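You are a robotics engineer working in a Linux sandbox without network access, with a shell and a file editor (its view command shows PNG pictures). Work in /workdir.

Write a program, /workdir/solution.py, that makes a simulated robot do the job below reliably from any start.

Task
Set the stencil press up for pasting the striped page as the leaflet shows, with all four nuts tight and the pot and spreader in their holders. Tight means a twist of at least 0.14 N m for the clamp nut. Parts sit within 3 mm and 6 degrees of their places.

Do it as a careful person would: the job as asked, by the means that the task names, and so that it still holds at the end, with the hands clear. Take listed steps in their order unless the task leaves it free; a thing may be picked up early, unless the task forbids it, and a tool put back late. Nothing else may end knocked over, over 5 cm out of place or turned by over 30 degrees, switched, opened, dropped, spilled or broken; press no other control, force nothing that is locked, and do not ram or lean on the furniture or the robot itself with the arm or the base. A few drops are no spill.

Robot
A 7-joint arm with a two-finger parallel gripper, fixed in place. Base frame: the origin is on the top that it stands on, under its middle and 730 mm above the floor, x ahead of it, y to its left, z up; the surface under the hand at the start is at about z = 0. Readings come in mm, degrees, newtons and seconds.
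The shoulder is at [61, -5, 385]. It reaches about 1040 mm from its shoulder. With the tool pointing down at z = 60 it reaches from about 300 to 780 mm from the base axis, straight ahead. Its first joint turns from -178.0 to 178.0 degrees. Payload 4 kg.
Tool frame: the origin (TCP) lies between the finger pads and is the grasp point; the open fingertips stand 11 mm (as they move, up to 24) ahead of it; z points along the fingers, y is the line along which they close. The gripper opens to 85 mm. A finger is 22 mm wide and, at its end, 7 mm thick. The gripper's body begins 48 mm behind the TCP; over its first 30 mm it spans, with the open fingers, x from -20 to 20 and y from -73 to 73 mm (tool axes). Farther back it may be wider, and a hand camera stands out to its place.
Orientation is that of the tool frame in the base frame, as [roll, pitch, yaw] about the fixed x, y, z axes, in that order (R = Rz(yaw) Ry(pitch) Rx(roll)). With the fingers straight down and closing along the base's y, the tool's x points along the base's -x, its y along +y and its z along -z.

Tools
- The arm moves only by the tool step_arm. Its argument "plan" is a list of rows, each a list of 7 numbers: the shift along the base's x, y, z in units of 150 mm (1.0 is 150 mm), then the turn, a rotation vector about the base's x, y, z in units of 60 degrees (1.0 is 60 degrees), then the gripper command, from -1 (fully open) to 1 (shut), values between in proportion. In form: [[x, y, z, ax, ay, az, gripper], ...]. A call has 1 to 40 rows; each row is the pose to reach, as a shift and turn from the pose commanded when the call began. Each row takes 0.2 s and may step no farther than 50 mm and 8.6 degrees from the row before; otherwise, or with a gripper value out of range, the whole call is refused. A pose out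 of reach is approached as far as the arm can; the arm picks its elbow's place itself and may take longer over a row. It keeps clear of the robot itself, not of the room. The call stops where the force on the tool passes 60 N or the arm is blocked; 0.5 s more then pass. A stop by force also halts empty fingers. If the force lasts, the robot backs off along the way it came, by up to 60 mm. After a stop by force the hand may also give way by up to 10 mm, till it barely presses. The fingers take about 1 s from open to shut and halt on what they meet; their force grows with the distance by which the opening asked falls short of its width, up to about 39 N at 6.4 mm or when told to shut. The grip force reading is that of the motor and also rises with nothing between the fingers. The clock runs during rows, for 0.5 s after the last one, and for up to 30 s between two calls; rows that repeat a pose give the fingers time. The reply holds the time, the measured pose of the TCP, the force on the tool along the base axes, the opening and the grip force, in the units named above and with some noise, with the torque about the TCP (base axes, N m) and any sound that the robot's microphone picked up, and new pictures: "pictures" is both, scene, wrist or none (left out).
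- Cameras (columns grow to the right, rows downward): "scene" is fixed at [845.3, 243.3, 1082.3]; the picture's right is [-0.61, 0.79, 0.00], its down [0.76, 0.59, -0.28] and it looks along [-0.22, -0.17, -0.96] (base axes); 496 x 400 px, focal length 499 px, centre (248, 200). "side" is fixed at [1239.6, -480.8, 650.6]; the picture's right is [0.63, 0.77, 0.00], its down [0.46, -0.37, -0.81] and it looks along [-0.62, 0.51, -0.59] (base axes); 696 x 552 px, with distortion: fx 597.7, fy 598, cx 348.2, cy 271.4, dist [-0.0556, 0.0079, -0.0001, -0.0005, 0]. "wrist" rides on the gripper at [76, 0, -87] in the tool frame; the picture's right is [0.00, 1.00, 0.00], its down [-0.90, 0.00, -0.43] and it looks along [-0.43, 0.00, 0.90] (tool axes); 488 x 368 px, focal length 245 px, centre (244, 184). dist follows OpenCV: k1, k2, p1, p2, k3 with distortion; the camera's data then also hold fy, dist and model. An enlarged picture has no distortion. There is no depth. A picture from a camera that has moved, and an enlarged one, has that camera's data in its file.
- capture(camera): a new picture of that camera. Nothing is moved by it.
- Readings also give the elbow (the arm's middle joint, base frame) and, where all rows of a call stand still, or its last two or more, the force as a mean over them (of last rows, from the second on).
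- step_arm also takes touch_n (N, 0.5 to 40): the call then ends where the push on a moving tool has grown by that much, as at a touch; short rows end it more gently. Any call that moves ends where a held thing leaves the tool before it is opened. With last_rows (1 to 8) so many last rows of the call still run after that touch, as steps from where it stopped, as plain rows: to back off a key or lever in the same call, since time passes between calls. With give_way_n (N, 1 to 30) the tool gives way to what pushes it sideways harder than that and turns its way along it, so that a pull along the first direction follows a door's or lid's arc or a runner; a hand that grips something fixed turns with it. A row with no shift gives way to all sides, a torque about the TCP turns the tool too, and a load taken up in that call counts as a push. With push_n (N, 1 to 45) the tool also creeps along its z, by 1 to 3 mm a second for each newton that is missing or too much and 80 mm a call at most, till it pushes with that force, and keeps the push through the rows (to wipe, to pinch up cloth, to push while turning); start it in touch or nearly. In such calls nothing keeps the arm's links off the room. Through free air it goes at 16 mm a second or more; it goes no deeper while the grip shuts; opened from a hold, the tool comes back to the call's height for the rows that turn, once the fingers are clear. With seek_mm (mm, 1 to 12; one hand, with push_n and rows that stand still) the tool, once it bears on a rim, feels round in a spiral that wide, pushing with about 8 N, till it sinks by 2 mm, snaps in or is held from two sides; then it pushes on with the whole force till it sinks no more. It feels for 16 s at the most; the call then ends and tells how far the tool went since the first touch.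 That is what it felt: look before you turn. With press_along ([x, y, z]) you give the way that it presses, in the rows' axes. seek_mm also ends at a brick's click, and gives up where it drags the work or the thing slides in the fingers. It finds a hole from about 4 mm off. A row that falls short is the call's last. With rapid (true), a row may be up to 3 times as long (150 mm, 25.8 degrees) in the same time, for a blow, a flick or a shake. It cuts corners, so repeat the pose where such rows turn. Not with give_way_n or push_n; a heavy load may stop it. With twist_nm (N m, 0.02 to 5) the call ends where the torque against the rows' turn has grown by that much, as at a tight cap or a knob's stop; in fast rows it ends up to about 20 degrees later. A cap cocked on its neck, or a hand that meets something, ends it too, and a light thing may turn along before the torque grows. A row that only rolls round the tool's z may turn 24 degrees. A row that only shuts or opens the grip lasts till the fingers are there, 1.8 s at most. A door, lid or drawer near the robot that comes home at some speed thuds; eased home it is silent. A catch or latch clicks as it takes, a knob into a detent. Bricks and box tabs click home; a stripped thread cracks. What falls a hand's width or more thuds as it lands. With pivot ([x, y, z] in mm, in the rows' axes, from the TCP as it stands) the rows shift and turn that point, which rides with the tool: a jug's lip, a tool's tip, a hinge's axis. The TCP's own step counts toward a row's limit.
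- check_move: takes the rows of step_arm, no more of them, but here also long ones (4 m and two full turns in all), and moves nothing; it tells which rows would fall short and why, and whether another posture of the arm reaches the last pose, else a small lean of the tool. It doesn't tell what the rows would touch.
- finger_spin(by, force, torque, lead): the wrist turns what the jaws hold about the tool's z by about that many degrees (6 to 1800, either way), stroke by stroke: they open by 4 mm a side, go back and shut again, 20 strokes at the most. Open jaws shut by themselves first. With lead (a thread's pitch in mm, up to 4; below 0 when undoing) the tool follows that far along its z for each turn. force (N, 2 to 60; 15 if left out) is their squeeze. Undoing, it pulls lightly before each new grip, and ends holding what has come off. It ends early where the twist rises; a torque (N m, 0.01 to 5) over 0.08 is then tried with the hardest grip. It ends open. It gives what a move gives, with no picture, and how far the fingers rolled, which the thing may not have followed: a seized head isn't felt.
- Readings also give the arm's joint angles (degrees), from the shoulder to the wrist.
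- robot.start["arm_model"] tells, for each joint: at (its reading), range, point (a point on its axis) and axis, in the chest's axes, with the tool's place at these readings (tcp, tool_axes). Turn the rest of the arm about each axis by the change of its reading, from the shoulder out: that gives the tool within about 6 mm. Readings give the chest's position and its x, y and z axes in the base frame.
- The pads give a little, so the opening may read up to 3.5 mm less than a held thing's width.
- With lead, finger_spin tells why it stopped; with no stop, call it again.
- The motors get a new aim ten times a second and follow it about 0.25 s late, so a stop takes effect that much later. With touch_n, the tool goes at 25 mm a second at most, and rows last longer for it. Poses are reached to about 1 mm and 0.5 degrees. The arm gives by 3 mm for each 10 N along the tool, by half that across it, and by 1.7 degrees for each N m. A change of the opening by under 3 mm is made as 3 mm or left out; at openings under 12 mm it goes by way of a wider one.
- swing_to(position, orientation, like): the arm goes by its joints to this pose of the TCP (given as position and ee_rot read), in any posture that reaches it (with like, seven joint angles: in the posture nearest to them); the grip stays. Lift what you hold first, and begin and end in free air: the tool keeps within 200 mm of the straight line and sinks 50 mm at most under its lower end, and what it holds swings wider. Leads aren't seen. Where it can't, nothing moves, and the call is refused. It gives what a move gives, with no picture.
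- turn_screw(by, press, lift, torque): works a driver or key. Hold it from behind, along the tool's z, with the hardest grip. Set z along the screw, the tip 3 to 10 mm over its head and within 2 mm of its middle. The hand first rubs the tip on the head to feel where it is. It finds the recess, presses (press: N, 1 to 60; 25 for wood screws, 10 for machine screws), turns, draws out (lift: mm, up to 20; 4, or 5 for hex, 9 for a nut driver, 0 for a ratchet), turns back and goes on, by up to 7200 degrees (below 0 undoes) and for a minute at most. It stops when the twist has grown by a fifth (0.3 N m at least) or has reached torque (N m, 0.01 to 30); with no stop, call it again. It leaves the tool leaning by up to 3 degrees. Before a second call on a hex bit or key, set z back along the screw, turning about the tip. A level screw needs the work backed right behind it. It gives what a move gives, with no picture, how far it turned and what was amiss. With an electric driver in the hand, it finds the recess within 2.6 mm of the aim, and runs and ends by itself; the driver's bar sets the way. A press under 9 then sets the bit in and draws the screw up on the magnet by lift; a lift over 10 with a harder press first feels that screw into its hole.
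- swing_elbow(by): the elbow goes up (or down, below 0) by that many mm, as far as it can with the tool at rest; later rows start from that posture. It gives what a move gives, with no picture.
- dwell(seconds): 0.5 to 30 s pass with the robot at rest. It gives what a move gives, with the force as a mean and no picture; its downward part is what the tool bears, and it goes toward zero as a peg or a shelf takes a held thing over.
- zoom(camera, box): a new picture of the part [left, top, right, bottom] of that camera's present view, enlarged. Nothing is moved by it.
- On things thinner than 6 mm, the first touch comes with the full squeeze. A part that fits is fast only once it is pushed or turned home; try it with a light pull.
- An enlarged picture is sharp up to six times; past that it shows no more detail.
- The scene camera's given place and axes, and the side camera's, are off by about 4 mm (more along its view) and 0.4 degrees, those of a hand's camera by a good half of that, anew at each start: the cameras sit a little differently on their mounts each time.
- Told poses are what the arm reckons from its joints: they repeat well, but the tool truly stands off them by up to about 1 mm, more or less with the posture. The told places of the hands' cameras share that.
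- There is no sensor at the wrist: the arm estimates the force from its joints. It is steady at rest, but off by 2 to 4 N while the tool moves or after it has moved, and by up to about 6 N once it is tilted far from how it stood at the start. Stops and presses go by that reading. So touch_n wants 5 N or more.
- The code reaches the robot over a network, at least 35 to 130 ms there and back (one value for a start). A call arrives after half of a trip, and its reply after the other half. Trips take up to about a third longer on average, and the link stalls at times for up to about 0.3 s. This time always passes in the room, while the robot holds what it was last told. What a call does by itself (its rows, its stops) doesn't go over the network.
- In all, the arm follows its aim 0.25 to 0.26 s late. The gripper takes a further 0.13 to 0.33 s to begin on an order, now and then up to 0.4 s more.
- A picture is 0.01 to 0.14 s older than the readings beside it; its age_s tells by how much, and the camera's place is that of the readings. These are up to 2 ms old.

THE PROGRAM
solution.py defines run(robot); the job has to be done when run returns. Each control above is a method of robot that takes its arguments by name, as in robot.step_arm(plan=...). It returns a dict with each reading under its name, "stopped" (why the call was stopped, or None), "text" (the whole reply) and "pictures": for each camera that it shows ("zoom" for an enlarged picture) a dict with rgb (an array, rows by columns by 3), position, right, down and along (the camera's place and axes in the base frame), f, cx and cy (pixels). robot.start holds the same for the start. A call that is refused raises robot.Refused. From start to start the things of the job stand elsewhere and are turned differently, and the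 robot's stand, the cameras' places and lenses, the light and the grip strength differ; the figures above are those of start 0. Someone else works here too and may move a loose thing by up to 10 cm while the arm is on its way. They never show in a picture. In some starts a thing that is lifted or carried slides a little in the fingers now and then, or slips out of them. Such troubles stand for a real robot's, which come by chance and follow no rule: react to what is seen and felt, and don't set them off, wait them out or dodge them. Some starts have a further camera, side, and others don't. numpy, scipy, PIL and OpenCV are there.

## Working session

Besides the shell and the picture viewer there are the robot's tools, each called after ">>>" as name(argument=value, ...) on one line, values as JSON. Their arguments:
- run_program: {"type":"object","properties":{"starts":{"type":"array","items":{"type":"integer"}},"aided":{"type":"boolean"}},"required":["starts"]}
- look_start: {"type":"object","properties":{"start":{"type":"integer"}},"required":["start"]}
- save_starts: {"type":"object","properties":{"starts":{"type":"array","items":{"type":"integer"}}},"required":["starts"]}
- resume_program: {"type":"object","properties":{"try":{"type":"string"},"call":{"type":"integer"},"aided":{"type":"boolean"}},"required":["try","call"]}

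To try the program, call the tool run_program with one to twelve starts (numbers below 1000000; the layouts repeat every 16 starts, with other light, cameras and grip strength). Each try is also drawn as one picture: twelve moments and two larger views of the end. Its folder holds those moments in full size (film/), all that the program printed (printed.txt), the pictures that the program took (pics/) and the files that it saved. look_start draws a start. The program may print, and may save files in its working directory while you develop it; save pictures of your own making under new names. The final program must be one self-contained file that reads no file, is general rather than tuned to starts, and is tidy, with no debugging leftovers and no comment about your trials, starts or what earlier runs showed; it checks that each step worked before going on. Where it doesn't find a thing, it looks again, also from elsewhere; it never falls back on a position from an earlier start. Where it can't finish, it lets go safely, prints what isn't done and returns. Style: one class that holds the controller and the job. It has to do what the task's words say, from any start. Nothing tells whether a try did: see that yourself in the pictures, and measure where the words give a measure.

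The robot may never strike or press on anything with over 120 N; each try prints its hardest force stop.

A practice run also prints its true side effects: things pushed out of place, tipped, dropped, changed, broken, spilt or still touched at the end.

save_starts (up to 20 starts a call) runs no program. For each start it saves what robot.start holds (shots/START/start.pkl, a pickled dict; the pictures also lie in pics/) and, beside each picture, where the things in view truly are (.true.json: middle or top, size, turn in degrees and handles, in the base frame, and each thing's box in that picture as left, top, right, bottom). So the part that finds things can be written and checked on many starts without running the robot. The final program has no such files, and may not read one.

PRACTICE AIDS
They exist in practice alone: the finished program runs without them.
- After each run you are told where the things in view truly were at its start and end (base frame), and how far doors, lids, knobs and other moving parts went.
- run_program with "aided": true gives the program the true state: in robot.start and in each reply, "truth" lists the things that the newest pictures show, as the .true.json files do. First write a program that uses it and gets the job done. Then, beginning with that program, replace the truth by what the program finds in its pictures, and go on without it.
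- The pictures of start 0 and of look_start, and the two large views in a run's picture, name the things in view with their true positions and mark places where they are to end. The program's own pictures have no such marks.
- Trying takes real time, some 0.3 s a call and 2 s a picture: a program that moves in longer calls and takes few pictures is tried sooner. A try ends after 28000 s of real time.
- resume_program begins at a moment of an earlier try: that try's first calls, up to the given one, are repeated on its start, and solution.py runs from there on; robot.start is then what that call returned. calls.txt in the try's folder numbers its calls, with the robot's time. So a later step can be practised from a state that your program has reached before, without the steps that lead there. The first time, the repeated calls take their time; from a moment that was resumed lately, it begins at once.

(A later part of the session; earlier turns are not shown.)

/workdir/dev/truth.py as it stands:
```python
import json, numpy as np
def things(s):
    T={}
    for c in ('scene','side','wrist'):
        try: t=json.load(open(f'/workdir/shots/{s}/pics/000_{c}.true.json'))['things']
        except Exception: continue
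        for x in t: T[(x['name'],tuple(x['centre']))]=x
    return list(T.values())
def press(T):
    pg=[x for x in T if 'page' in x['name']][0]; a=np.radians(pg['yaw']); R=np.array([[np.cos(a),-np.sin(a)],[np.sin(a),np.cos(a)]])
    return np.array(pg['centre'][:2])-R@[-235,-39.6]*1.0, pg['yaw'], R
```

```bash
cd /workdir; ls runs/020_start18; sed -n 1,30p runs/020_start18/calls.txt | cut -c1-200
```

```text
calls.txt
film
film.png
log.pkl
log.txt
pics
printed.txt
solution.py
state_101.pkl
state_120.pkl
state_138.pkl
state_161.pkl
state_207.pkl
state_252.pkl
state_297.pkl
state_344.pkl
state_36.pkl
state_371.pkl
state_55.pkl
state_80.pkl
1 3.8 s step_arm
2 3.8 s capture
3 7.2 s step_arm
4 7.2 s capture
5 10.6 s step_arm
6 12.4 s swing_elbow
7 12.4 s capture
8 14.2 s step_arm
9 15.8 s swing_elbow
10 15.8 s capture
11 19.4 s step_arm
12 19.5 s capture
13 21.8 s step_arm
14 21.8 s capture
15 22.4 s zoom
16 22.5 s zoom
17 22.6 s zoom
18 23.8 s zoom
19 24.1 s zoom
20 27.4 s step_arm
21 28.9 s swing_elbow
22 28.9 s capture
23 29.2 s zoom
24 29.4 s zoom
25 30.0 s zoom
26 30.7 s zoom
27 30.8 s zoom
28 31.1 s zoom
29 31.1 s zoom
30 31.8 s zoom
```

```bash
cd /workdir && sed -n '355,430p' runs/020_start21/log.txt | grep -v "sight\|^position\|^ee_rot\|^wrist_f\|^ft_tor\|^opening\|^gripper_f\|^joint\|^chest" | cut -c1-230
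```

```text
  lowered t=1238.7 F [1.0, 0.0, 2.6] T [0.1, 0.1, -0.12] op 51.6 gf 42.2 stopped in row 13: the force on the tool off [-0.    0.14  1.18]
  [152] press 0.84 d [ 0.03 -0.79 -0.2 ] [-0.05  0.04  0.08]
  [152] pot 0.89 [96.61 40.14 32.88] z[-0.01  0.01  1.  ] yaw -45.0
gauge [-0.8   0.26  0.19] [-0.09 -0.58 -0.  ] 0.8856484280480522
== spreader [ 97. -55.] t=1241.9
  checkpoint call 403
MOVE spreader t=1241.9 cost 12.8 stage True [320. 120.  14.] z[-0.97  0.26  0.  ] yaw -105.2 from tilt 5 post [   8.   59.   83.   -3.   34. -144.] to tilt 5 post [23. 66. 66.  1. 53.  7.] grip [ 1.99 -0.   22.92]
  [153] spreader 0.92 [240.2    4.76  20.66] z[ 1.  0. -0.] yaw 90.0
MOVE spreader t=1248.8 cost 13.2 stage True [320. 120.  14.] z[-0.97  0.26  0.  ] yaw -105.2 from tilt 5 post [   8.   59.   83.   -3.   34. -144.] to tilt 5 post [23. 66. 66.  1. 53.  7.] grip [ 1.99 -0.   22.92]
  [154] spreader 0.90 [240.51   4.64  20.66] z[ 1. -0. -0.] yaw 89.9
  gripped t=1258.6 F [-0.9, 0.5, 2.5] T [-0.22, -0.37, 0.03] op 12.0 gf 42.9 
  [155] spreader 0.73 [318.86 120.22  69.95] z[-0.97  0.26  0.01] yaw -105.1 inhand d [ 0.09 -0.03  0.12] [-1.97  0.2   0.02]
  put down t=1271.6 F [0.0, -0.1, 5.5] T [-0.03, -0.15, 0.04] op 11.5 gf 42.7 
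  [156] spreader 0.84 [318.54 120.19  14.24] z[-0.97  0.26 -0.03] yaw -105.0
MOVE spreader t=1275.0 cost 11.6 stage True [320. 120.  14.] z[-0.97  0.26  0.  ] yaw -105.2 from tilt 5 post [20. 62. 76. -5. 41.  8.] to tilt 0 post [23. 63. 74. -0. 43.  7.] grip [ 2.   -0.   23.09]
  elbow 121.37516533556521 310.7186418779988 54.07192253668524 None (array([ 0.16, -0.09,  0.53]), array([0.35, 0.04, 0.05])) [12.2, 58.2, -14.7, 76.1, 10.3, 46.2, 3.1]
  [157] spreader 0.78 [317.68 120.54  13.64] z[-0.96  0.26 -0.05] yaw -105.0
MOVE spreader t=1279.1 cost 12.3 stage True [320. 120.  14.] z[-0.97  0.26  0.  ] yaw -105.2 from tilt 6 post [20. 65. 70. -6. 49.  8.] to tilt 5 post [23. 66. 66.  1. 53.  7.] grip [ 1.99 -0.   22.92]
  [158] spreader 0.77 [317.72 120.55  13.64] z[-0.97  0.26  0.  ] yaw -105.1
  gripped t=1288.8 F [-1.5, -0.7, 2.9] T [0.03, -0.3, -0.12] op 11.5 gf 43.2 
  STRAIGHTEN [12.9, 60.7, -14.8, 69.2, 9.2, 54.5, 3.9]
  [159] spreader 0.71 [322.26 119.82  65.58] z[-0.96  0.26 -0.14] yaw -105.1 inhand d [ 2.67 -0.04  3.92] [-0.87  7.9   0.19]
  STOP stopped in row 5: the force on the tool changed  [0.4, -0.3, 2.9] [321.18 118.69  44.28] z[-0.22  0.07 -0.97] yaw -15.2
  put down t=1303.8 F [0.4, -0.3, 2.9] T [0.17, -0.18, -0.07] op 11.5 gf 43.7 stopped in row 5: the force on the tool 
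  [160] spreader 0.77 [315.46 119.68  14.39] z[-0.96  0.28 -0.04] yaw -105.9
MOVE spreader t=1307.2 cost 12.4 stage True [320. 120.  14.] z[-0.97  0.26  0.  ] yaw -105.2 from tilt 8 post [18. 62. 77. -9. 40.  8.] to tilt 0 post [23. 63. 74. -0. 43.  7.] grip [ 2.   -0.   23.09]
  [161] spreader 0.80 [315.03 119.97  13.85] z[-0.96  0.28 -0.05] yaw -106.0
MOVE spreader t=1310.9 cost 13.5 stage True [320. 120.  14.] z[-0.97  0.26  0.  ] yaw -105.2 from tilt 8 post [19. 65. 70. -8. 49.  8.] to tilt 5 post [23. 66. 66.  1. 53.  7.] grip [ 1.99 -0.   23.92]
  [162] spreader 0.74 [315.95 119.67  13.93] z[-0.96  0.28 -0.02] yaw -106.0
  gripped t=1322.5 F [0.5, 0.4, 3.5] T [0.09, -0.07, -0.06] op 11.5 gf 42.9 
  STRAIGHTEN [28.1, 59.0, 5.2, 70.4, 1.0, 53.5, 4.2]
  [163] spreader 0.66 [319.85 120.32  61.94] z[-0.96  0.26 -0.1 ] yaw -105.2 inhand d [ 1.05 -0.22  8.24] [0.35 5.8  0.16]
  put down t=1337.5 F [0.5, -0.8, 2.5] T [0.12, -0.08, -0.04] op 11.5 gf 42.7 
  [164] spreader 0.81 [317.75 120.35  14.26] z[-0.97  0.26 -0.03] yaw -104.6
MOVE spreader t=1340.5 cost 11.9 stage True [320. 120.  14.] z[-0.97  0.26  0.  ] yaw -105.2 from tilt 7 post [19. 62. 76. -7. 41.  9.] to tilt 0 post [23. 63. 74. -0. 43.  7.] grip [ 2.   -0.   23.09]
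  [165] spreader 0.80 [317.69 120.34  13.66] z[-0.96  0.26 -0.05] yaw -104.8
MOVE spreader t=1343.1 cost 12.9 stage True [320. 120.  14.] z[-0.97  0.26  0.  ] yaw -105.2 from tilt 7 post [19. 65. 70. -7. 49.  8.] to tilt 5 post [23. 66. 66.  1. 53.  7.] grip [ 1.99 -0.   22.92]
  [166] spreader 0.78 [318.21 120.39  14.21] z[-0.97  0.26 -0.02] yaw -104.8
  gripped t=1351.8 F [-0.7, -2.6, 2.9] T [0.43, -0.4, -0.01] op 11.5 gf 43.0 
  STRAIGHTEN [25.3, 59.2, 0.8, 69.7, 3.9, 54.3, 2.7]
  [167] spreader 0.73 [322.3  119.5   63.59] z[-0.95  0.26 -0.16] yaw -105.4 inhand d [ 3.05 -0.15  5.37] [0.34 9.16 0.08]
  STOP stopped in row 5: the force on the tool changed  [-0.1, -0.6, 2.1] [321.67 119.61  44.78] z[-0.24  0.05 -0.97] yaw -15.0
  put down t=1366.1 F [-0.1, -0.6, 2.1] T [0.19, -0.22, -0.2] op 11.5 gf 42.1 stopped in row 5: the force on the tool 
  [168] spreader 0.57 [316.24 117.04  13.64] z[-0.97  0.23  0.  ] yaw -103.6
MOVE spreader t=1369.3 cost 7.9 stage False  from tilt 55 post [ 15.  72. 122. -17. -66.  19.] to tilt 35 post [-16.  76.  45. -25.  87. -40.] grip [-6.85 -0.   23.73]
  elbow 121.14483466082883 437.3360684312519 61.83754564996102 None (array([ 0.57,  0.04, -0.01]), array([-0.04, -0.15,  0.21])) [5.9, 64.7, -10.3, 127.7, 13.0, -63.8, 14.5]
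  [169] spreader 0.77 [317.52 116.62  13.64] z[-0.97  0.24  0.  ] yaw -103.7
MOVE spreader t=1375.8 cost 7.8 stage False  from tilt 55 post [ 15.  72. 122. -17. -66.  18.] to tilt 35 post [-16.  76.  45. -25.  87. -40.] grip [-6.85 -0.   23.73]
  [170] spreader 0.69 [317.61 116.87  13.64] z[-0.97  0.24  0.  ] yaw -103.7
  gripped t=1383.3 F [-2.0, -1.7, -1.1] T [0.49, -0.23, -0.11] op 12.0 gf 42.5 
  [171] press 0.95 d [-0.58 -0.16  0.16] [ 0.03 -0.01  0.16]
  [171] spreader 0.65 [ 96.6  -54.56 104.31] z[-0.   -0.01  1.  ] yaw -179.9 inhand d [-0.22  0.05 -0.07] [ 0.09 -0.74 -0.14]
  [172] press 0.91 d [-0.06 -0.49  0.1 ] [ 0.03 -0.03  0.09]
  [172] spreader 0.66 [ 95.94 -55.43  82.04] z[-0.01 -0.    1.  ] yaw -179.7 inhand d [0.07 0.07 0.06] [ 0.51  0.   -0.26]
  lined up t=1392.9 F [0.0, -1.1, 2.1] T [0.0, -0.39, -0.09] op 12.0 gf 42.5  off [-0.12  0.64 28.77]
  lowered t=1398.5 F [-0.8, -0.6, 6.7] T [-0.15, -0.35, 0.11] op 12.0 gf 42.9  off [ 0.48  0.14 -0.33]
  elbow 132.46797192086922 506.5790189765147 60.65177624998478 None (array([0.14, 0.55, 0.82]), array([0.06, 0.07, 0.03])) [-16.1, 46.2, -17.0, 91.1, 17.1, 45.4, 37.2]
  [173] press 0.89 d [-0.45 -0.64 -0.  ] [ 0.01 -0.    0.07]
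  pinched t=1412.3 F [-0.2, -0.9, 3.4] T [0.23, 0.0, -0.01] op 1.9 gf 36.8 
  [174] press 0.85 d [ 0.01 -1.02 -0.07] [-0.   -0.    0.07]
  [174] spreader 0.24 [ 97.16 -55.68  50.95] z[-0. -0.  1.] yaw 179.3
gauge [-0.1   0.21  0.01] [ 0.14 -0.08 -0.79] 0.23719724138091616
  [175] press 0.83 d [-0.18 -0.37  0.07] [ 0.01 -0.02  0.13]
  [175] spreader 0.86 [ 97.38 -55.4   51.41] z[-0.  0.  1.] yaw 178.8
gauge [0.5  0.15 0.31] [ 0.07 -0.19 -1.28] 0.86290237729691
The press is set up.
```

```bash
cd /workdir && for s in 17 18 19 21 25 26 27 28; do echo "--- $s"; grep "\] press" runs/020_start$s/log.txt | awk '{print $3}' | sort -n | head -12 | tr '\n' ' '; echo; done; grep -h "^  elbow" runs/020_start*/log.txt | sed 's/.*\[\(.*\)\]$/\1/' | awk -F, '{printf "%d %d %d %d\n",$3,$5,$6,$7}' | sort -k2 -n | awk 'NR<8 || NR%12==0' | head -60;  grep -h "^  elbow" runs/020_start*/log.txt | wc -l
```

```text
--- 17
0.12 0.60 0.60 0.60 0.62 0.65 0.75 0.76 0.76 0.77 0.79 0.80 
--- 18
0.74 0.77 0.78 0.80 0.80 0.82 0.82 0.82 0.83 0.86 0.87 0.88 
--- 19
0.00 0.00 0.00 0.01 0.01 0.01 0.01 0.05 0.06 0.08 0.08 0.09 
--- 21
0.00 0.51 0.62 0.62 0.68 0.70 0.73 0.75 0.77 0.78 0.78 0.78 
--- 25
0.00 0.66 0.74 0.74 0.78 0.78 0.81 0.82 0.83 0.84 0.84 0.85 
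--- 26
0.56 0.59 0.66 0.69 0.78 0.80 0.81 0.82 0.82 0.83 0.83 0.84 
--- 27
0.63 0.73 0.76 0.78 0.80 0.80 0.82 0.83 0.83 0.84 0.84 0.86 
--- 28
0.29 0.56 0.59 0.64 0.67 0.69 0.70 0.72 0.73 0.77 0.78 0.80 
-23 -168 -68 144
-8 -157 -48 127
-26 -141 -71 172
-27 -117 -35 77
-5 -100 24 52
12 -86 -30 0
-25 -73 20 162
-13 -39 33 112
19 -15 48 -80
-4 6 31 -25
-8 11 32 -72
-13 18 33 -78
8 25 44 -141
-16 73 -17 -120
-14 76 -18 -123
27 85 17 -174
68 130 -27 -175
47 133 -81 -175
24 175 -62 -156
144
```

```bash
cd /workdir && for s in 17 21 25 28; do echo "--- $s"; grep -B5 -A4 "\] press 0\.[0-4]" runs/020_start$s/log.txt | grep -v "sight\|^position\|^ee_rot\|^wrist_f\|^ft_tor\|^opening\|^gripper_f\|^joint\|^chest" | cut -c1-200; done; grep -n "^  elbow" runs/020_start*/log.txt | sed 's/None (array.*)) //' | awk -F'[][]' '{split($2,a,","); if (a[5]>70 || a[5]<-70) print $0}' | cut -c1-200; cat dev/sim.py
```

```text
--- 17
MOVE nut t=293.2 cost 0.3 stage False  from tilt 0 post [-32.  70.  57.  -0.  53.  77.] to tilt 0 post [-10.  56.  85.  -0.  39.  40.] grip [ 4.  -0.  21.5]
  [89] nut 0.91 [-294.38  193.23    6.02] z[-0. -0.  1.] yaw -0.8
  gripped t=300.8 F [-1.2, -0.6, 1.7] T [0.26, -0.26, -0.15] op 21.2 gf 26.3 
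  [90] press 0.85 d [ 0.38 -0.04 -0.04] [ 0.   -0.04  0.23]
  [91] nut 0.94 [-111.12   24.83   69.85] z[-0.  0.  1.] yaw -105.2 inhand d [-0.06  0.09 -0.24] [-0.13 -0.    0.01]
  [92] press 0.12 d [ 0.13 -0.   -0.03] [-0.   -0.   -0.02]
  [93] nut 0.93 [-110.67   24.14   56.42] z[ 0. -0.  1.] yaw -105.2 inhand d [-0.17  0.21  0.01] [ 0.17  0.14 -0.  ]
  lined up t=311.3 F [0.5, 0.0, 0.7] T [0.15, 0.0, -0.07] op 21.2 gf 26.0  off [-0.29 -0.1   5.98]
  lowered t=313.2 F [-2.9, 0.6, 5.2] T [0.17, -0.15, -0.09] op 20.4 gf 25.7  off [-0.39  0.2   0.28]
  [94] press 0.88 d [ 0.11 -0.54 -0.09] [-0.01 -0.01 -0.11]
--- 21
  [119] press 0.91 d [ 0.27  0.04 -0.25] [-0.01  0.05  0.08]
  [120] nut 0.85 [41.39 24.04 42.45] z[ 0. -0.  1.] yaw -118.7
gauge [ 0.12  0.04 -5.86] [0.04 0.31 0.  ] 0.8526122764086133
== nut [-111.  -60.] t=952.5
  checkpoint call 319
  [121] press 0.00 d [ 0.58 -0.   -0.02] [-0. -0. -0.]
  [122] nut 0.00 [-111.   -60.    48.6] z[-0.  0.  1.] yaw 0.0
gauge [0. 0. 0.] [0. 0. 0.] 0.0
  [123] press 0.89 d [-0.56  0.32  0.03] [-0.01  0.01  0.16]
  [124] nut 0.11 [-111.35  -59.98   47.58] z[0.01 0.   1.  ] yaw 0.1
--- 25
MOVE nut t=227.2 cost 0.4 stage False  from tilt 0 post [-45.  51. 117.   0.  13.  -3.] to tilt 0 post [-11.  45. 119.  -0.  16. -34.] grip [ 0.  -0.  21.5]
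  [73] nut 0.93 [-328.37  -53.63   13.99] z[-0.  0.  1.] yaw -2.8
  gripped t=235.2 F [-1.5, 0.7, 1.0] T [-0.04, -0.1, -0.12] op 21.6 gf 22.3 
  [74] press 0.82 d [ 0.88 -0.29 -0.  ] [ 0.   -0.   -0.16]
  [75] nut 0.93 [-111.11   23.88   69.94] z[0. 0. 1.] yaw -90.6 inhand d [0.09 0.34 0.08] [ 0.1   0.09 -0.  ]
  [76] press 0.00 d [ 0.42 -0.   -0.  ] [-0.   -0.   -0.02]
  [77] nut 0.94 [-109.55   24.13   57.14] z[0. 0. 1.] yaw -90.1 inhand d [0.01 0.08 0.09] [ 0.01  0.06 -0.  ]
  lined up t=242.8 F [-0.9, -0.9, 0.7] T [0.15, -0.13, 0.01] op 21.6 gf 22.8  off [-0.25  0.12  5.83]
  STOP stopped in row 7: the force on the tool changed  [-1.8, 0.3, 1.8] [-110.53   23.79   70.43] z[-0.    0.01 -1.  ] yaw -89.9
  lowered t=244.8 F [-1.8, 0.3, 1.8] T [-0.15, -0.3, -0.05] op 21.6 gf 23.0 stopped in row 7: the force on the tool  off [ 0.55 -0.38 -0.07]
--- 28
MOVE bar t=242.1 cost 3.4 stage False  from tilt 10 post [-10.  50. 134.   8.   2.  55.] to tilt 10 post [-19.  54.  97.  -5.  38. -27.] grip [-24.62   0.    27.36]
  [133] bar 0.92 [-235.18   96.07   13.78] z[0. 0. 1.] yaw 90.0
MOVE bar t=244.8 cost 3.4 stage False  from tilt 10 post [-10.  50. 134.   8.   2.  55.] to tilt 10 post [-19.  54.  97.  -5.  38. -27.] grip [-24.62   0.    27.36]
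  [134] bar 0.89 [-235.18   96.29   13.78] z[0. 0. 1.] yaw 90.0
  gripped t=251.4 F [-1.2, -1.0, 2.4] T [0.06, -0.48, 0.01] op 20.0 gf 20.6 
  [135] press 0.29 d [ 0.17 -0.    0.02] [-0.01  0.01 -0.02]
  [135] bar 0.87 [-111.29  -17.52   69.19] z[-0.    0.01  1.  ] yaw -179.8 inhand d [0.09 0.02 0.34] [ 0.03  0.19 -0.24]
  [136] press 0.77 d [0.1  1.03 0.04] [-0.01  0.01 -0.  ]
  [136] bar 0.88 [-110.7   -17.9    57.34] z[0.   0.01 1.  ] yaw 179.7 inhand d [ 0.16 -0.03  0.22] [0.02 0.44 0.01]
  lined up t=259.3 F [-1.7, 1.1, 1.9] T [-0.35, -0.22, 0.22] op 20.0 gf 20.7  off [-0.13 -0.04 22.52]
runs/020_start17/log.txt:269:  elbow 248.44951315402992 383.4416380278596 117.27804079534101 [-44.7, 56.2, -25.3, 120.5, -73.6, 20.2, 162.3]
runs/020_start17/log.txt:339:  elbow 59.22636968592443 145.24282629196566 19.44380818983434 [71.5, 54.0, 5.9, 128.7, 77.4, 37.4, -14.1]
runs/020_start17/log.txt:340:  elbow 194.88236966582818 430.0737265010252 149.96721855139762 [-23.0, 44.2, -39.8, 133.6, 171.7, 22.7, -104.5]
runs/020_start17/log.txt:341:  elbow 273.70057344277234 436.5041479406101 264.9525260688223 [-48.0, 69.5, -52.1, 134.8, 170.8, 28.8, -96.4]
runs/020_start17/log.txt:366:  elbow 347.48245219871404 423.4145002643559 276.6923730972005 [-50.3, 74.7, -51.0, 135.5, 174.2, 31.5, -92.4]
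runs/020_start18/log.txt:332:  elbow 208.50325319259736 530.6356750399865 47.27034899526726 [4.4, 53.0, 12.4, 126.6, -86.6, -30.0, 0.8]
runs/020_start18/log.txt:337:  elbow 216.3825943412446 386.35468776621065 64.71793955504697 [38.1, 57.4, 16.9, 106.3, 86.5, 33.8, 23.4]
runs/020_start19/log.txt:188:  elbow 167.6479835990881 569.501383502792 165.98953725097243 [42.9, 86.3, 69.1, 50.3, 109.4, -116.4, -175.3]
runs/020_start19/log.txt:198:  elbow 174.59202447194764 573.6481197962163 174.59202447194764 [43.2, 90.4, 73.9, 48.6, 103.9, -117.6, -175.3]
runs/020_start19/log.txt:199:  elbow 347.10134625510443 465.42219951800894 194.09342676388334 [63.9, 60.9, 50.2, 104.1, 115.7, -48.0, -159.7]
runs/020_start19/log.txt:215:  elbow 165.77711406117277 482.8564137530833 78.18265355074836 [-3.4, 46.4, -18.8, 124.9, 76.1, -15.3, -122.4]
runs/020_start19/log.txt:231:  elbow 160.6000163018109 483.10115208644913 58.879450583509694 [-0.1, 45.6, -14.1, 125.3, 76.3, -18.7, -123.3]
runs/020_start19/log.txt:247:  elbow 157.67955486473002 482.93864690232806 48.05613812705783 [2.2, 45.1, -11.1, 125.5, 76.3, -20.8, -124.2]
runs/020_start19/log.txt:263:  elbow 163.05540758490395 484.24808240498294 67.51218840383753 [-1.8, 46.1, -16.2, 125.4, 74.5, -17.7, -120.8]
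runs/020_start19/log.txt:355:  elbow 120.73667830531187 306.9970213804707 72.1074684934686 [26.2, 26.3, -27.7, 120.2, -117.7, -35.3, 77.9]
runs/020_start19/log.txt:360:  elbow 119.17127521773129 443.6206273856593 33.57079895029407 [32.7, 48.8, -8.5, 91.0, -157.6, -48.7, 127.7]
runs/020_start19/log.txt:371:  elbow 132.61249724676006 512.5395923459264 81.26251729281984 [14.0, 59.7, -23.7, 72.6, -168.6, -68.1, 144.4]
runs/020_start19/log.txt:375:  elbow 125.33491633821265 439.69489378495064 91.92335917291595 [31.6, 58.9, -26.1, 77.4, -141.6, -71.1, 172.1]
runs/020_start19/log.txt:379:  elbow 149.96023238716532 482.83047739436586 25.537350504375947 [6.2, 44.4, -5.4, 125.5, -100.8, 24.6, 52.1]
runs/020_start19/log.txt:403:  elbow 168.98370652249835 482.7085605652701 29.732021148171388 [5.5, 44.5, -6.2, 125.5, 78.5, -24.1, -127.3]
runs/020_start19/log.txt:419:  elbow 161.36161599119376 483.7577431487143 67.56464309144337 [-1.5, 45.9, -16.0, 125.5, 75.0, -17.6, -121.8]
runs/020_start19/log.txt:435:  elbow 159.71832663757556 483.7404297848336 53.50530489483404 [0.9, 45.4, -12.3, 125.4, 76.8, -20.3, -124.1]
runs/020_start19/log.txt:451:  elbow 162.25300112411253 484.907218962769 57.4618384867158 [-0.1, 45.6, -13.6, 125.3, 76.6, -19.4, -123.4]
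runs/020_start19/log.txt:457:  elbow 192.86885121427082 308.16237634024804 193.88058300116018 [93.3, 37.8, 68.0, 122.4, 131.1, -26.8, -175.7]
runs/020_start19/log.txt:464:  elbow 193.88099998764338 308.3868823191637 193.88099998764338 [93.3, 37.8, 68.0, 122.4, 131.1, -26.8, -175.7]
runs/020_start19/log.txt:465:  elbow 195.84884517812836 455.5856887851599 136.02311621561168 [56.6, 52.6, 38.6, 101.6, 133.1, -43.2, -172.8]
runs/020_start19/log.txt:471:  elbow 176.8805349481069 440.8889575546405 143.83280858702804 [58.8, 50.3, 42.5, 101.1, 134.6, -47.4, -174.1]
runs/020_start19/log.txt:472:  elbow 147.09092446131444 511.94537060530706 147.09092446131444 [48.2, 63.9, 47.0, 74.8, 133.3, -81.0, -175.1]
runs/020_start19/log.txt:476:  elbow 147.00953700182984 511.66162327599466 147.00953700182984 [48.2, 63.9, 47.0, 74.8, 133.3, -81.0, -175.1]
runs/020_start19/log.txt:477:  elbow 160.58158495060377 440.5426259918014 74.01526179970232 [57.8, 57.2, 24.4, 78.6, 175.1, -62.5, -155.8]
runs/020_start19/log.txt:496:  elbow 162.5097911598759 484.0888363473713 60.696134113357466 [-0.6, 45.7, -14.3, 125.4, 76.1, -18.9, -123.0]
runs/020_start19/log.txt:512:  elbow 159.60926215168354 484.19504934377846 52.82398384714033 [1.0, 45.3, -12.5, 125.3, 76.8, -19.9, -124.2]
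runs/020_start19/log.txt:528:  elbow 159.51201838435833 482.6775311729176 53.84891768213262 [1.1, 45.3, -12.6, 125.2, 77.3, -19.5, -124.8]
runs/020_start19/log.txt:534:  elbow 198.69661389832618 307.56393178138984 198.66087181417535 [94.2, 38.7, 68.9, 122.2, 130.9, -27.0, -175.8]
runs/020_start19/log.txt:541:  elbow 198.87518319251924 308.28667671696934 198.87518319251924 [94.2, 38.7, 68.9, 122.2, 130.9, -27.0, -175.8]
runs/020_start19/log.txt:542:  elbow 198.60345015813436 454.41508964867154 137.70158499672127 [57.3, 52.8, 39.1, 101.5, 133.3, -43.2, -173.3]
runs/020_start19/log.txt:548:  elbow 180.61911880200418 439.71099187362785 157.48371309545308 [61.2, 51.6, 46.0, 101.2, 132.1, -48.9, -172.2]
runs/020_start19/log.txt:549:  elbow 148.49274945780073 511.9173640250772 148.49274945780073 [48.4, 64.0, 47.4, 74.8, 133.1, -81.2, -175.3]
runs/020_start19/log.txt:553:  elbow 148.4098638702347 511.6335660115079 148.4098638702347 [48.4, 64.0, 47.4, 74.8, 133.1, -81.2, -175.3]
runs/020_start19/log.txt:554:  elbow 161.52211114876906 440.6433030639923 73.87928257598284 [57.8, 57.1, 24.2, 79.0, 175.4, -62.1, -156.4]
runs/020_start19/log.txt:573:  elbow 162.74385284834796 484.25106635477243 66.97964992909668 [-1.6, 46.0, -16.0, 125.5, 73.7, -17.8, -120.4]
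runs/020_start19/log.txt:589:  elbow 162.37302370417507 484.5752069248158 60.809411607260294 [-0.5, 45.8, -14.4, 125.6, 73.8, -18.9, -120.9]
runs/020_start19/log.txt:605:  elbow 160.20268910694267 483.79017629184693 63.928589276492026 [-0.9, 45.7, -15.1, 125.4, 75.4, -18.2, -122.3]
runs/020_start19/log.txt:630:  elbow 157.3182486021209 482.90886640567385 45.486429069884295 [2.6, 45.0, -10.5, 125.4, 76.9, -21.1, -124.8]
runs/020_start19/log.txt:646:  elbow 159.96587657013606 483.09516311287473 58.575372729642645 [0.0, 45.6, -14.0, 125.3, 76.1, -18.7, -123.4]
runs/020_start19/log.txt:662:  elbow 160.28401212384026 483.1598639577163 60.38191077333921 [-0.2, 45.5, -14.3, 125.4, 76.1, -18.6, -123.5]
runs/020_start19/log.txt:678:  elbow 158.58201940520993 483.68492536093754 57.02702297593904 [0.2, 45.5, -13.5, 125.2, 76.8, -19.1, -124.0]
runs/020_start19/log.txt:684:  elbow 196.22900121847906 308.4443361696387 197.1426365355016 [93.6, 38.3, 68.6, 122.1, 130.9, -27.4, -175.5]
runs/020_start19/log.txt:691:  elbow 196.97803289362395 308.75645465856917 196.97803289362395 [93.6, 38.3, 68.6, 122.1, 130.9, -27.4, -175.5]
runs/020_start19/log.txt:692:  elbow 197.39766436086674 455.3562093066824 138.59172632692935 [57.3, 52.9, 39.4, 101.4, 132.8, -43.5, -172.9]
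runs/020_start19/log.txt:698:  elbow 178.30526016644416 439.7537606086361 143.94797800112497 [59.1, 50.5, 42.7, 100.8, 134.9, -47.5, -174.5]
runs/020_start19/log.txt:699:  elbow 147.97766522598505 513.3517728496685 146.51919660948283 [48.1, 64.1, 47.3, 74.4, 133.0, -81.6, -175.4]
runs/020_start19/log.txt:703:  elbow 147.14141235009325 512.5887593629062 147.14141235009325 [48.1, 64.2, 47.3, 74.4, 133.0, -81.6, -175.4]
runs/020_start19/log.txt:704:  elbow 162.05110169820674 440.9327340209106 78.04982218380506 [58.3, 57.4, 25.4, 78.7, 174.2, -62.4, -155.5]
runs/020_start19/log.txt:723:  elbow 157.58709213743953 481.94000689465827 62.24340677643152 [-0.2, 45.5, -14.7, 125.2, 76.2, -17.8, -123.5]
runs/020_start19/log.txt:739:  elbow 160.89384105966246 483.2678902281489 61.42164115288246 [-0.5, 45.6, -14.6, 125.1, 77.5, -18.4, -124.6]
runs/020_start19/log.txt:755:  elbow 161.2365330028942 483.59161480529065 56.32427461872912 [0.6, 45.4, -13.2, 125.2, 77.0, -19.2, -124.5]
runs/020_start19/log.txt:761:  elbow 197.15828473051303 306.9698061005942 196.8073842390603 [94.0, 38.3, 68.6, 122.6, 130.6, -26.6, -175.5]
runs/020_start19/log.txt:767:  elbow 235.13129621361975 279.7208770888877 235.13129621361975 [101.9, 39.6, 83.9, 118.8, 133.2, -38.9, -175.5]
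runs/020_start19/log.txt:768:  elbow 193.04556574928972 308.8191589805552 88.88707924002337 [75.2, 26.3, 41.3, 108.7, 153.1, -27.5, -169.3]
runs/020_start25/log.txt:312:  elbow 211.58493805671912 534.781204330285 152.00917274282247 [20.2, 58.4, 35.0, 125.7, 83.3, 11.1, -173.8]
runs/020_start25/log.txt:315:  elbow 152.19391193723692 534.8127742358232 136.9305928729965 [18.0, 57.3, 31.7, 125.7, 85.3, 14.0, -175.2]
runs/020_start25/log.txt:316:  elbow 137.04223328283967 534.8814850597078 137.04223328283967 [18.0, 57.3, 31.8, 125.7, 85.2, 14.0, -175.2]
runs/020_start25/log.txt:319:  elbow 203.31026733031837 539.734793944344 155.30313997105713 [19.0, 58.3, 35.7, 125.7, 87.0, 10.4, -175.9]
runs/020_start26/log.txt:311:  elbow 195.13633717798686 350.87637637888713 70.85479275513391 [76.4, 61.5, 19.6, 91.5, 75.2, 30.0, 42.3]
runs/020_start28/log.txt:476:  elbow 215.66710354403614 531.6655546334749 130.12709934697014 [17.7, 56.9, 30.8, 125.3, 84.0, 14.9, -173.7]
runs/020_start28/log.txt:479:  elbow 130.33632318990084 531.710538301281 115.66567153458551 [15.5, 56.1, 27.6, 125.3, 85.4, 17.6, -174.6]
runs/020_start28/log.txt:480:  elbow 115.9124719613533 532.6258027434653 115.9124719613533 [15.4, 56.1, 27.8, 125.2, 85.7, 17.5, -174.7]
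runs/020_start28/log.txt:483:  elbow 199.3117056281681 537.0719450604585 61.90300219844187 [5.2, 53.1, 15.9, 124.9, 90.7, 27.3, -175.6]
import sys; sys.path.insert(0,'/workdir/dev')
from harness import *
from truth import things, press as tpress
KIND={'page':'page','stencil':'stencil','pin':'pin','bar':'bar','nut':'nut','pot':'pot','spreader':'spreader'}
def world(k):
    J=Dev(Fake(k)); T=things(k); p,yaw,R=tpress(T); J.press=shift(*p,0)@turn(Z,yaw); 
    lf=[x for x in T if 'leaflet' in x['name']]
    J.leaflet=J.press@shift(0,232,0)
    if lf:
        a=lf[0]['yaw']; J.leaflet=shift(*lf[0]['centre'][:2],0)@turn(Z,a)@shift(0,-58,0)
    for x in T:
        w=x['name'].split()[-1]
        if w in KIND and x['name']!='stencil press':
            c=np.array(x['centre']); Q=shift(*c[:2],0)@turn(Z,x['yaw'])
            if w=='spreader': Q=J.press@shift(240,6,21)@turn(Y,90)@turn(Z,90)
            else:
                Q=Q@RESTS[w][0]; Q[2,3]+=max(x['foot_top_z'][0],0)
            J.parts.append(Record(kind=w,pose=Q,failures=0))
    J.tool=J.pose_of([0,30,90,0,60,0]); return J
def advance(J,kind,nth=0):
    n=0
    for s in J.steps:
        if s.kind==kind:
            if n==nth: return s
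            n+=1
        L=J.loose(s.kind)
        if not L: L=[Record(kind=s.kind,failures=0)]; J.parts+=L
        s.part=L[0]; s.part.pose=J.press@s.place
def chain(J,part,step,n=4,verbose=False):
    out=[]
    for k in range(n):
        m=J.plan(part,step)
        if m is None: return out+['NONE']
        if verbose: J.dev_move(part,m)
        out.append(f"{'S' if m.staging else 'G'}{m.cost:.0f}({angle_between(m.start[:3,2],-Z):.0f}>{angle_between(m.end[:3,2],-Z):.0f},d{m.drop:.1f})")
        if not m.staging: return out
        part.pose=m.target
    return out+['LOOP']
```

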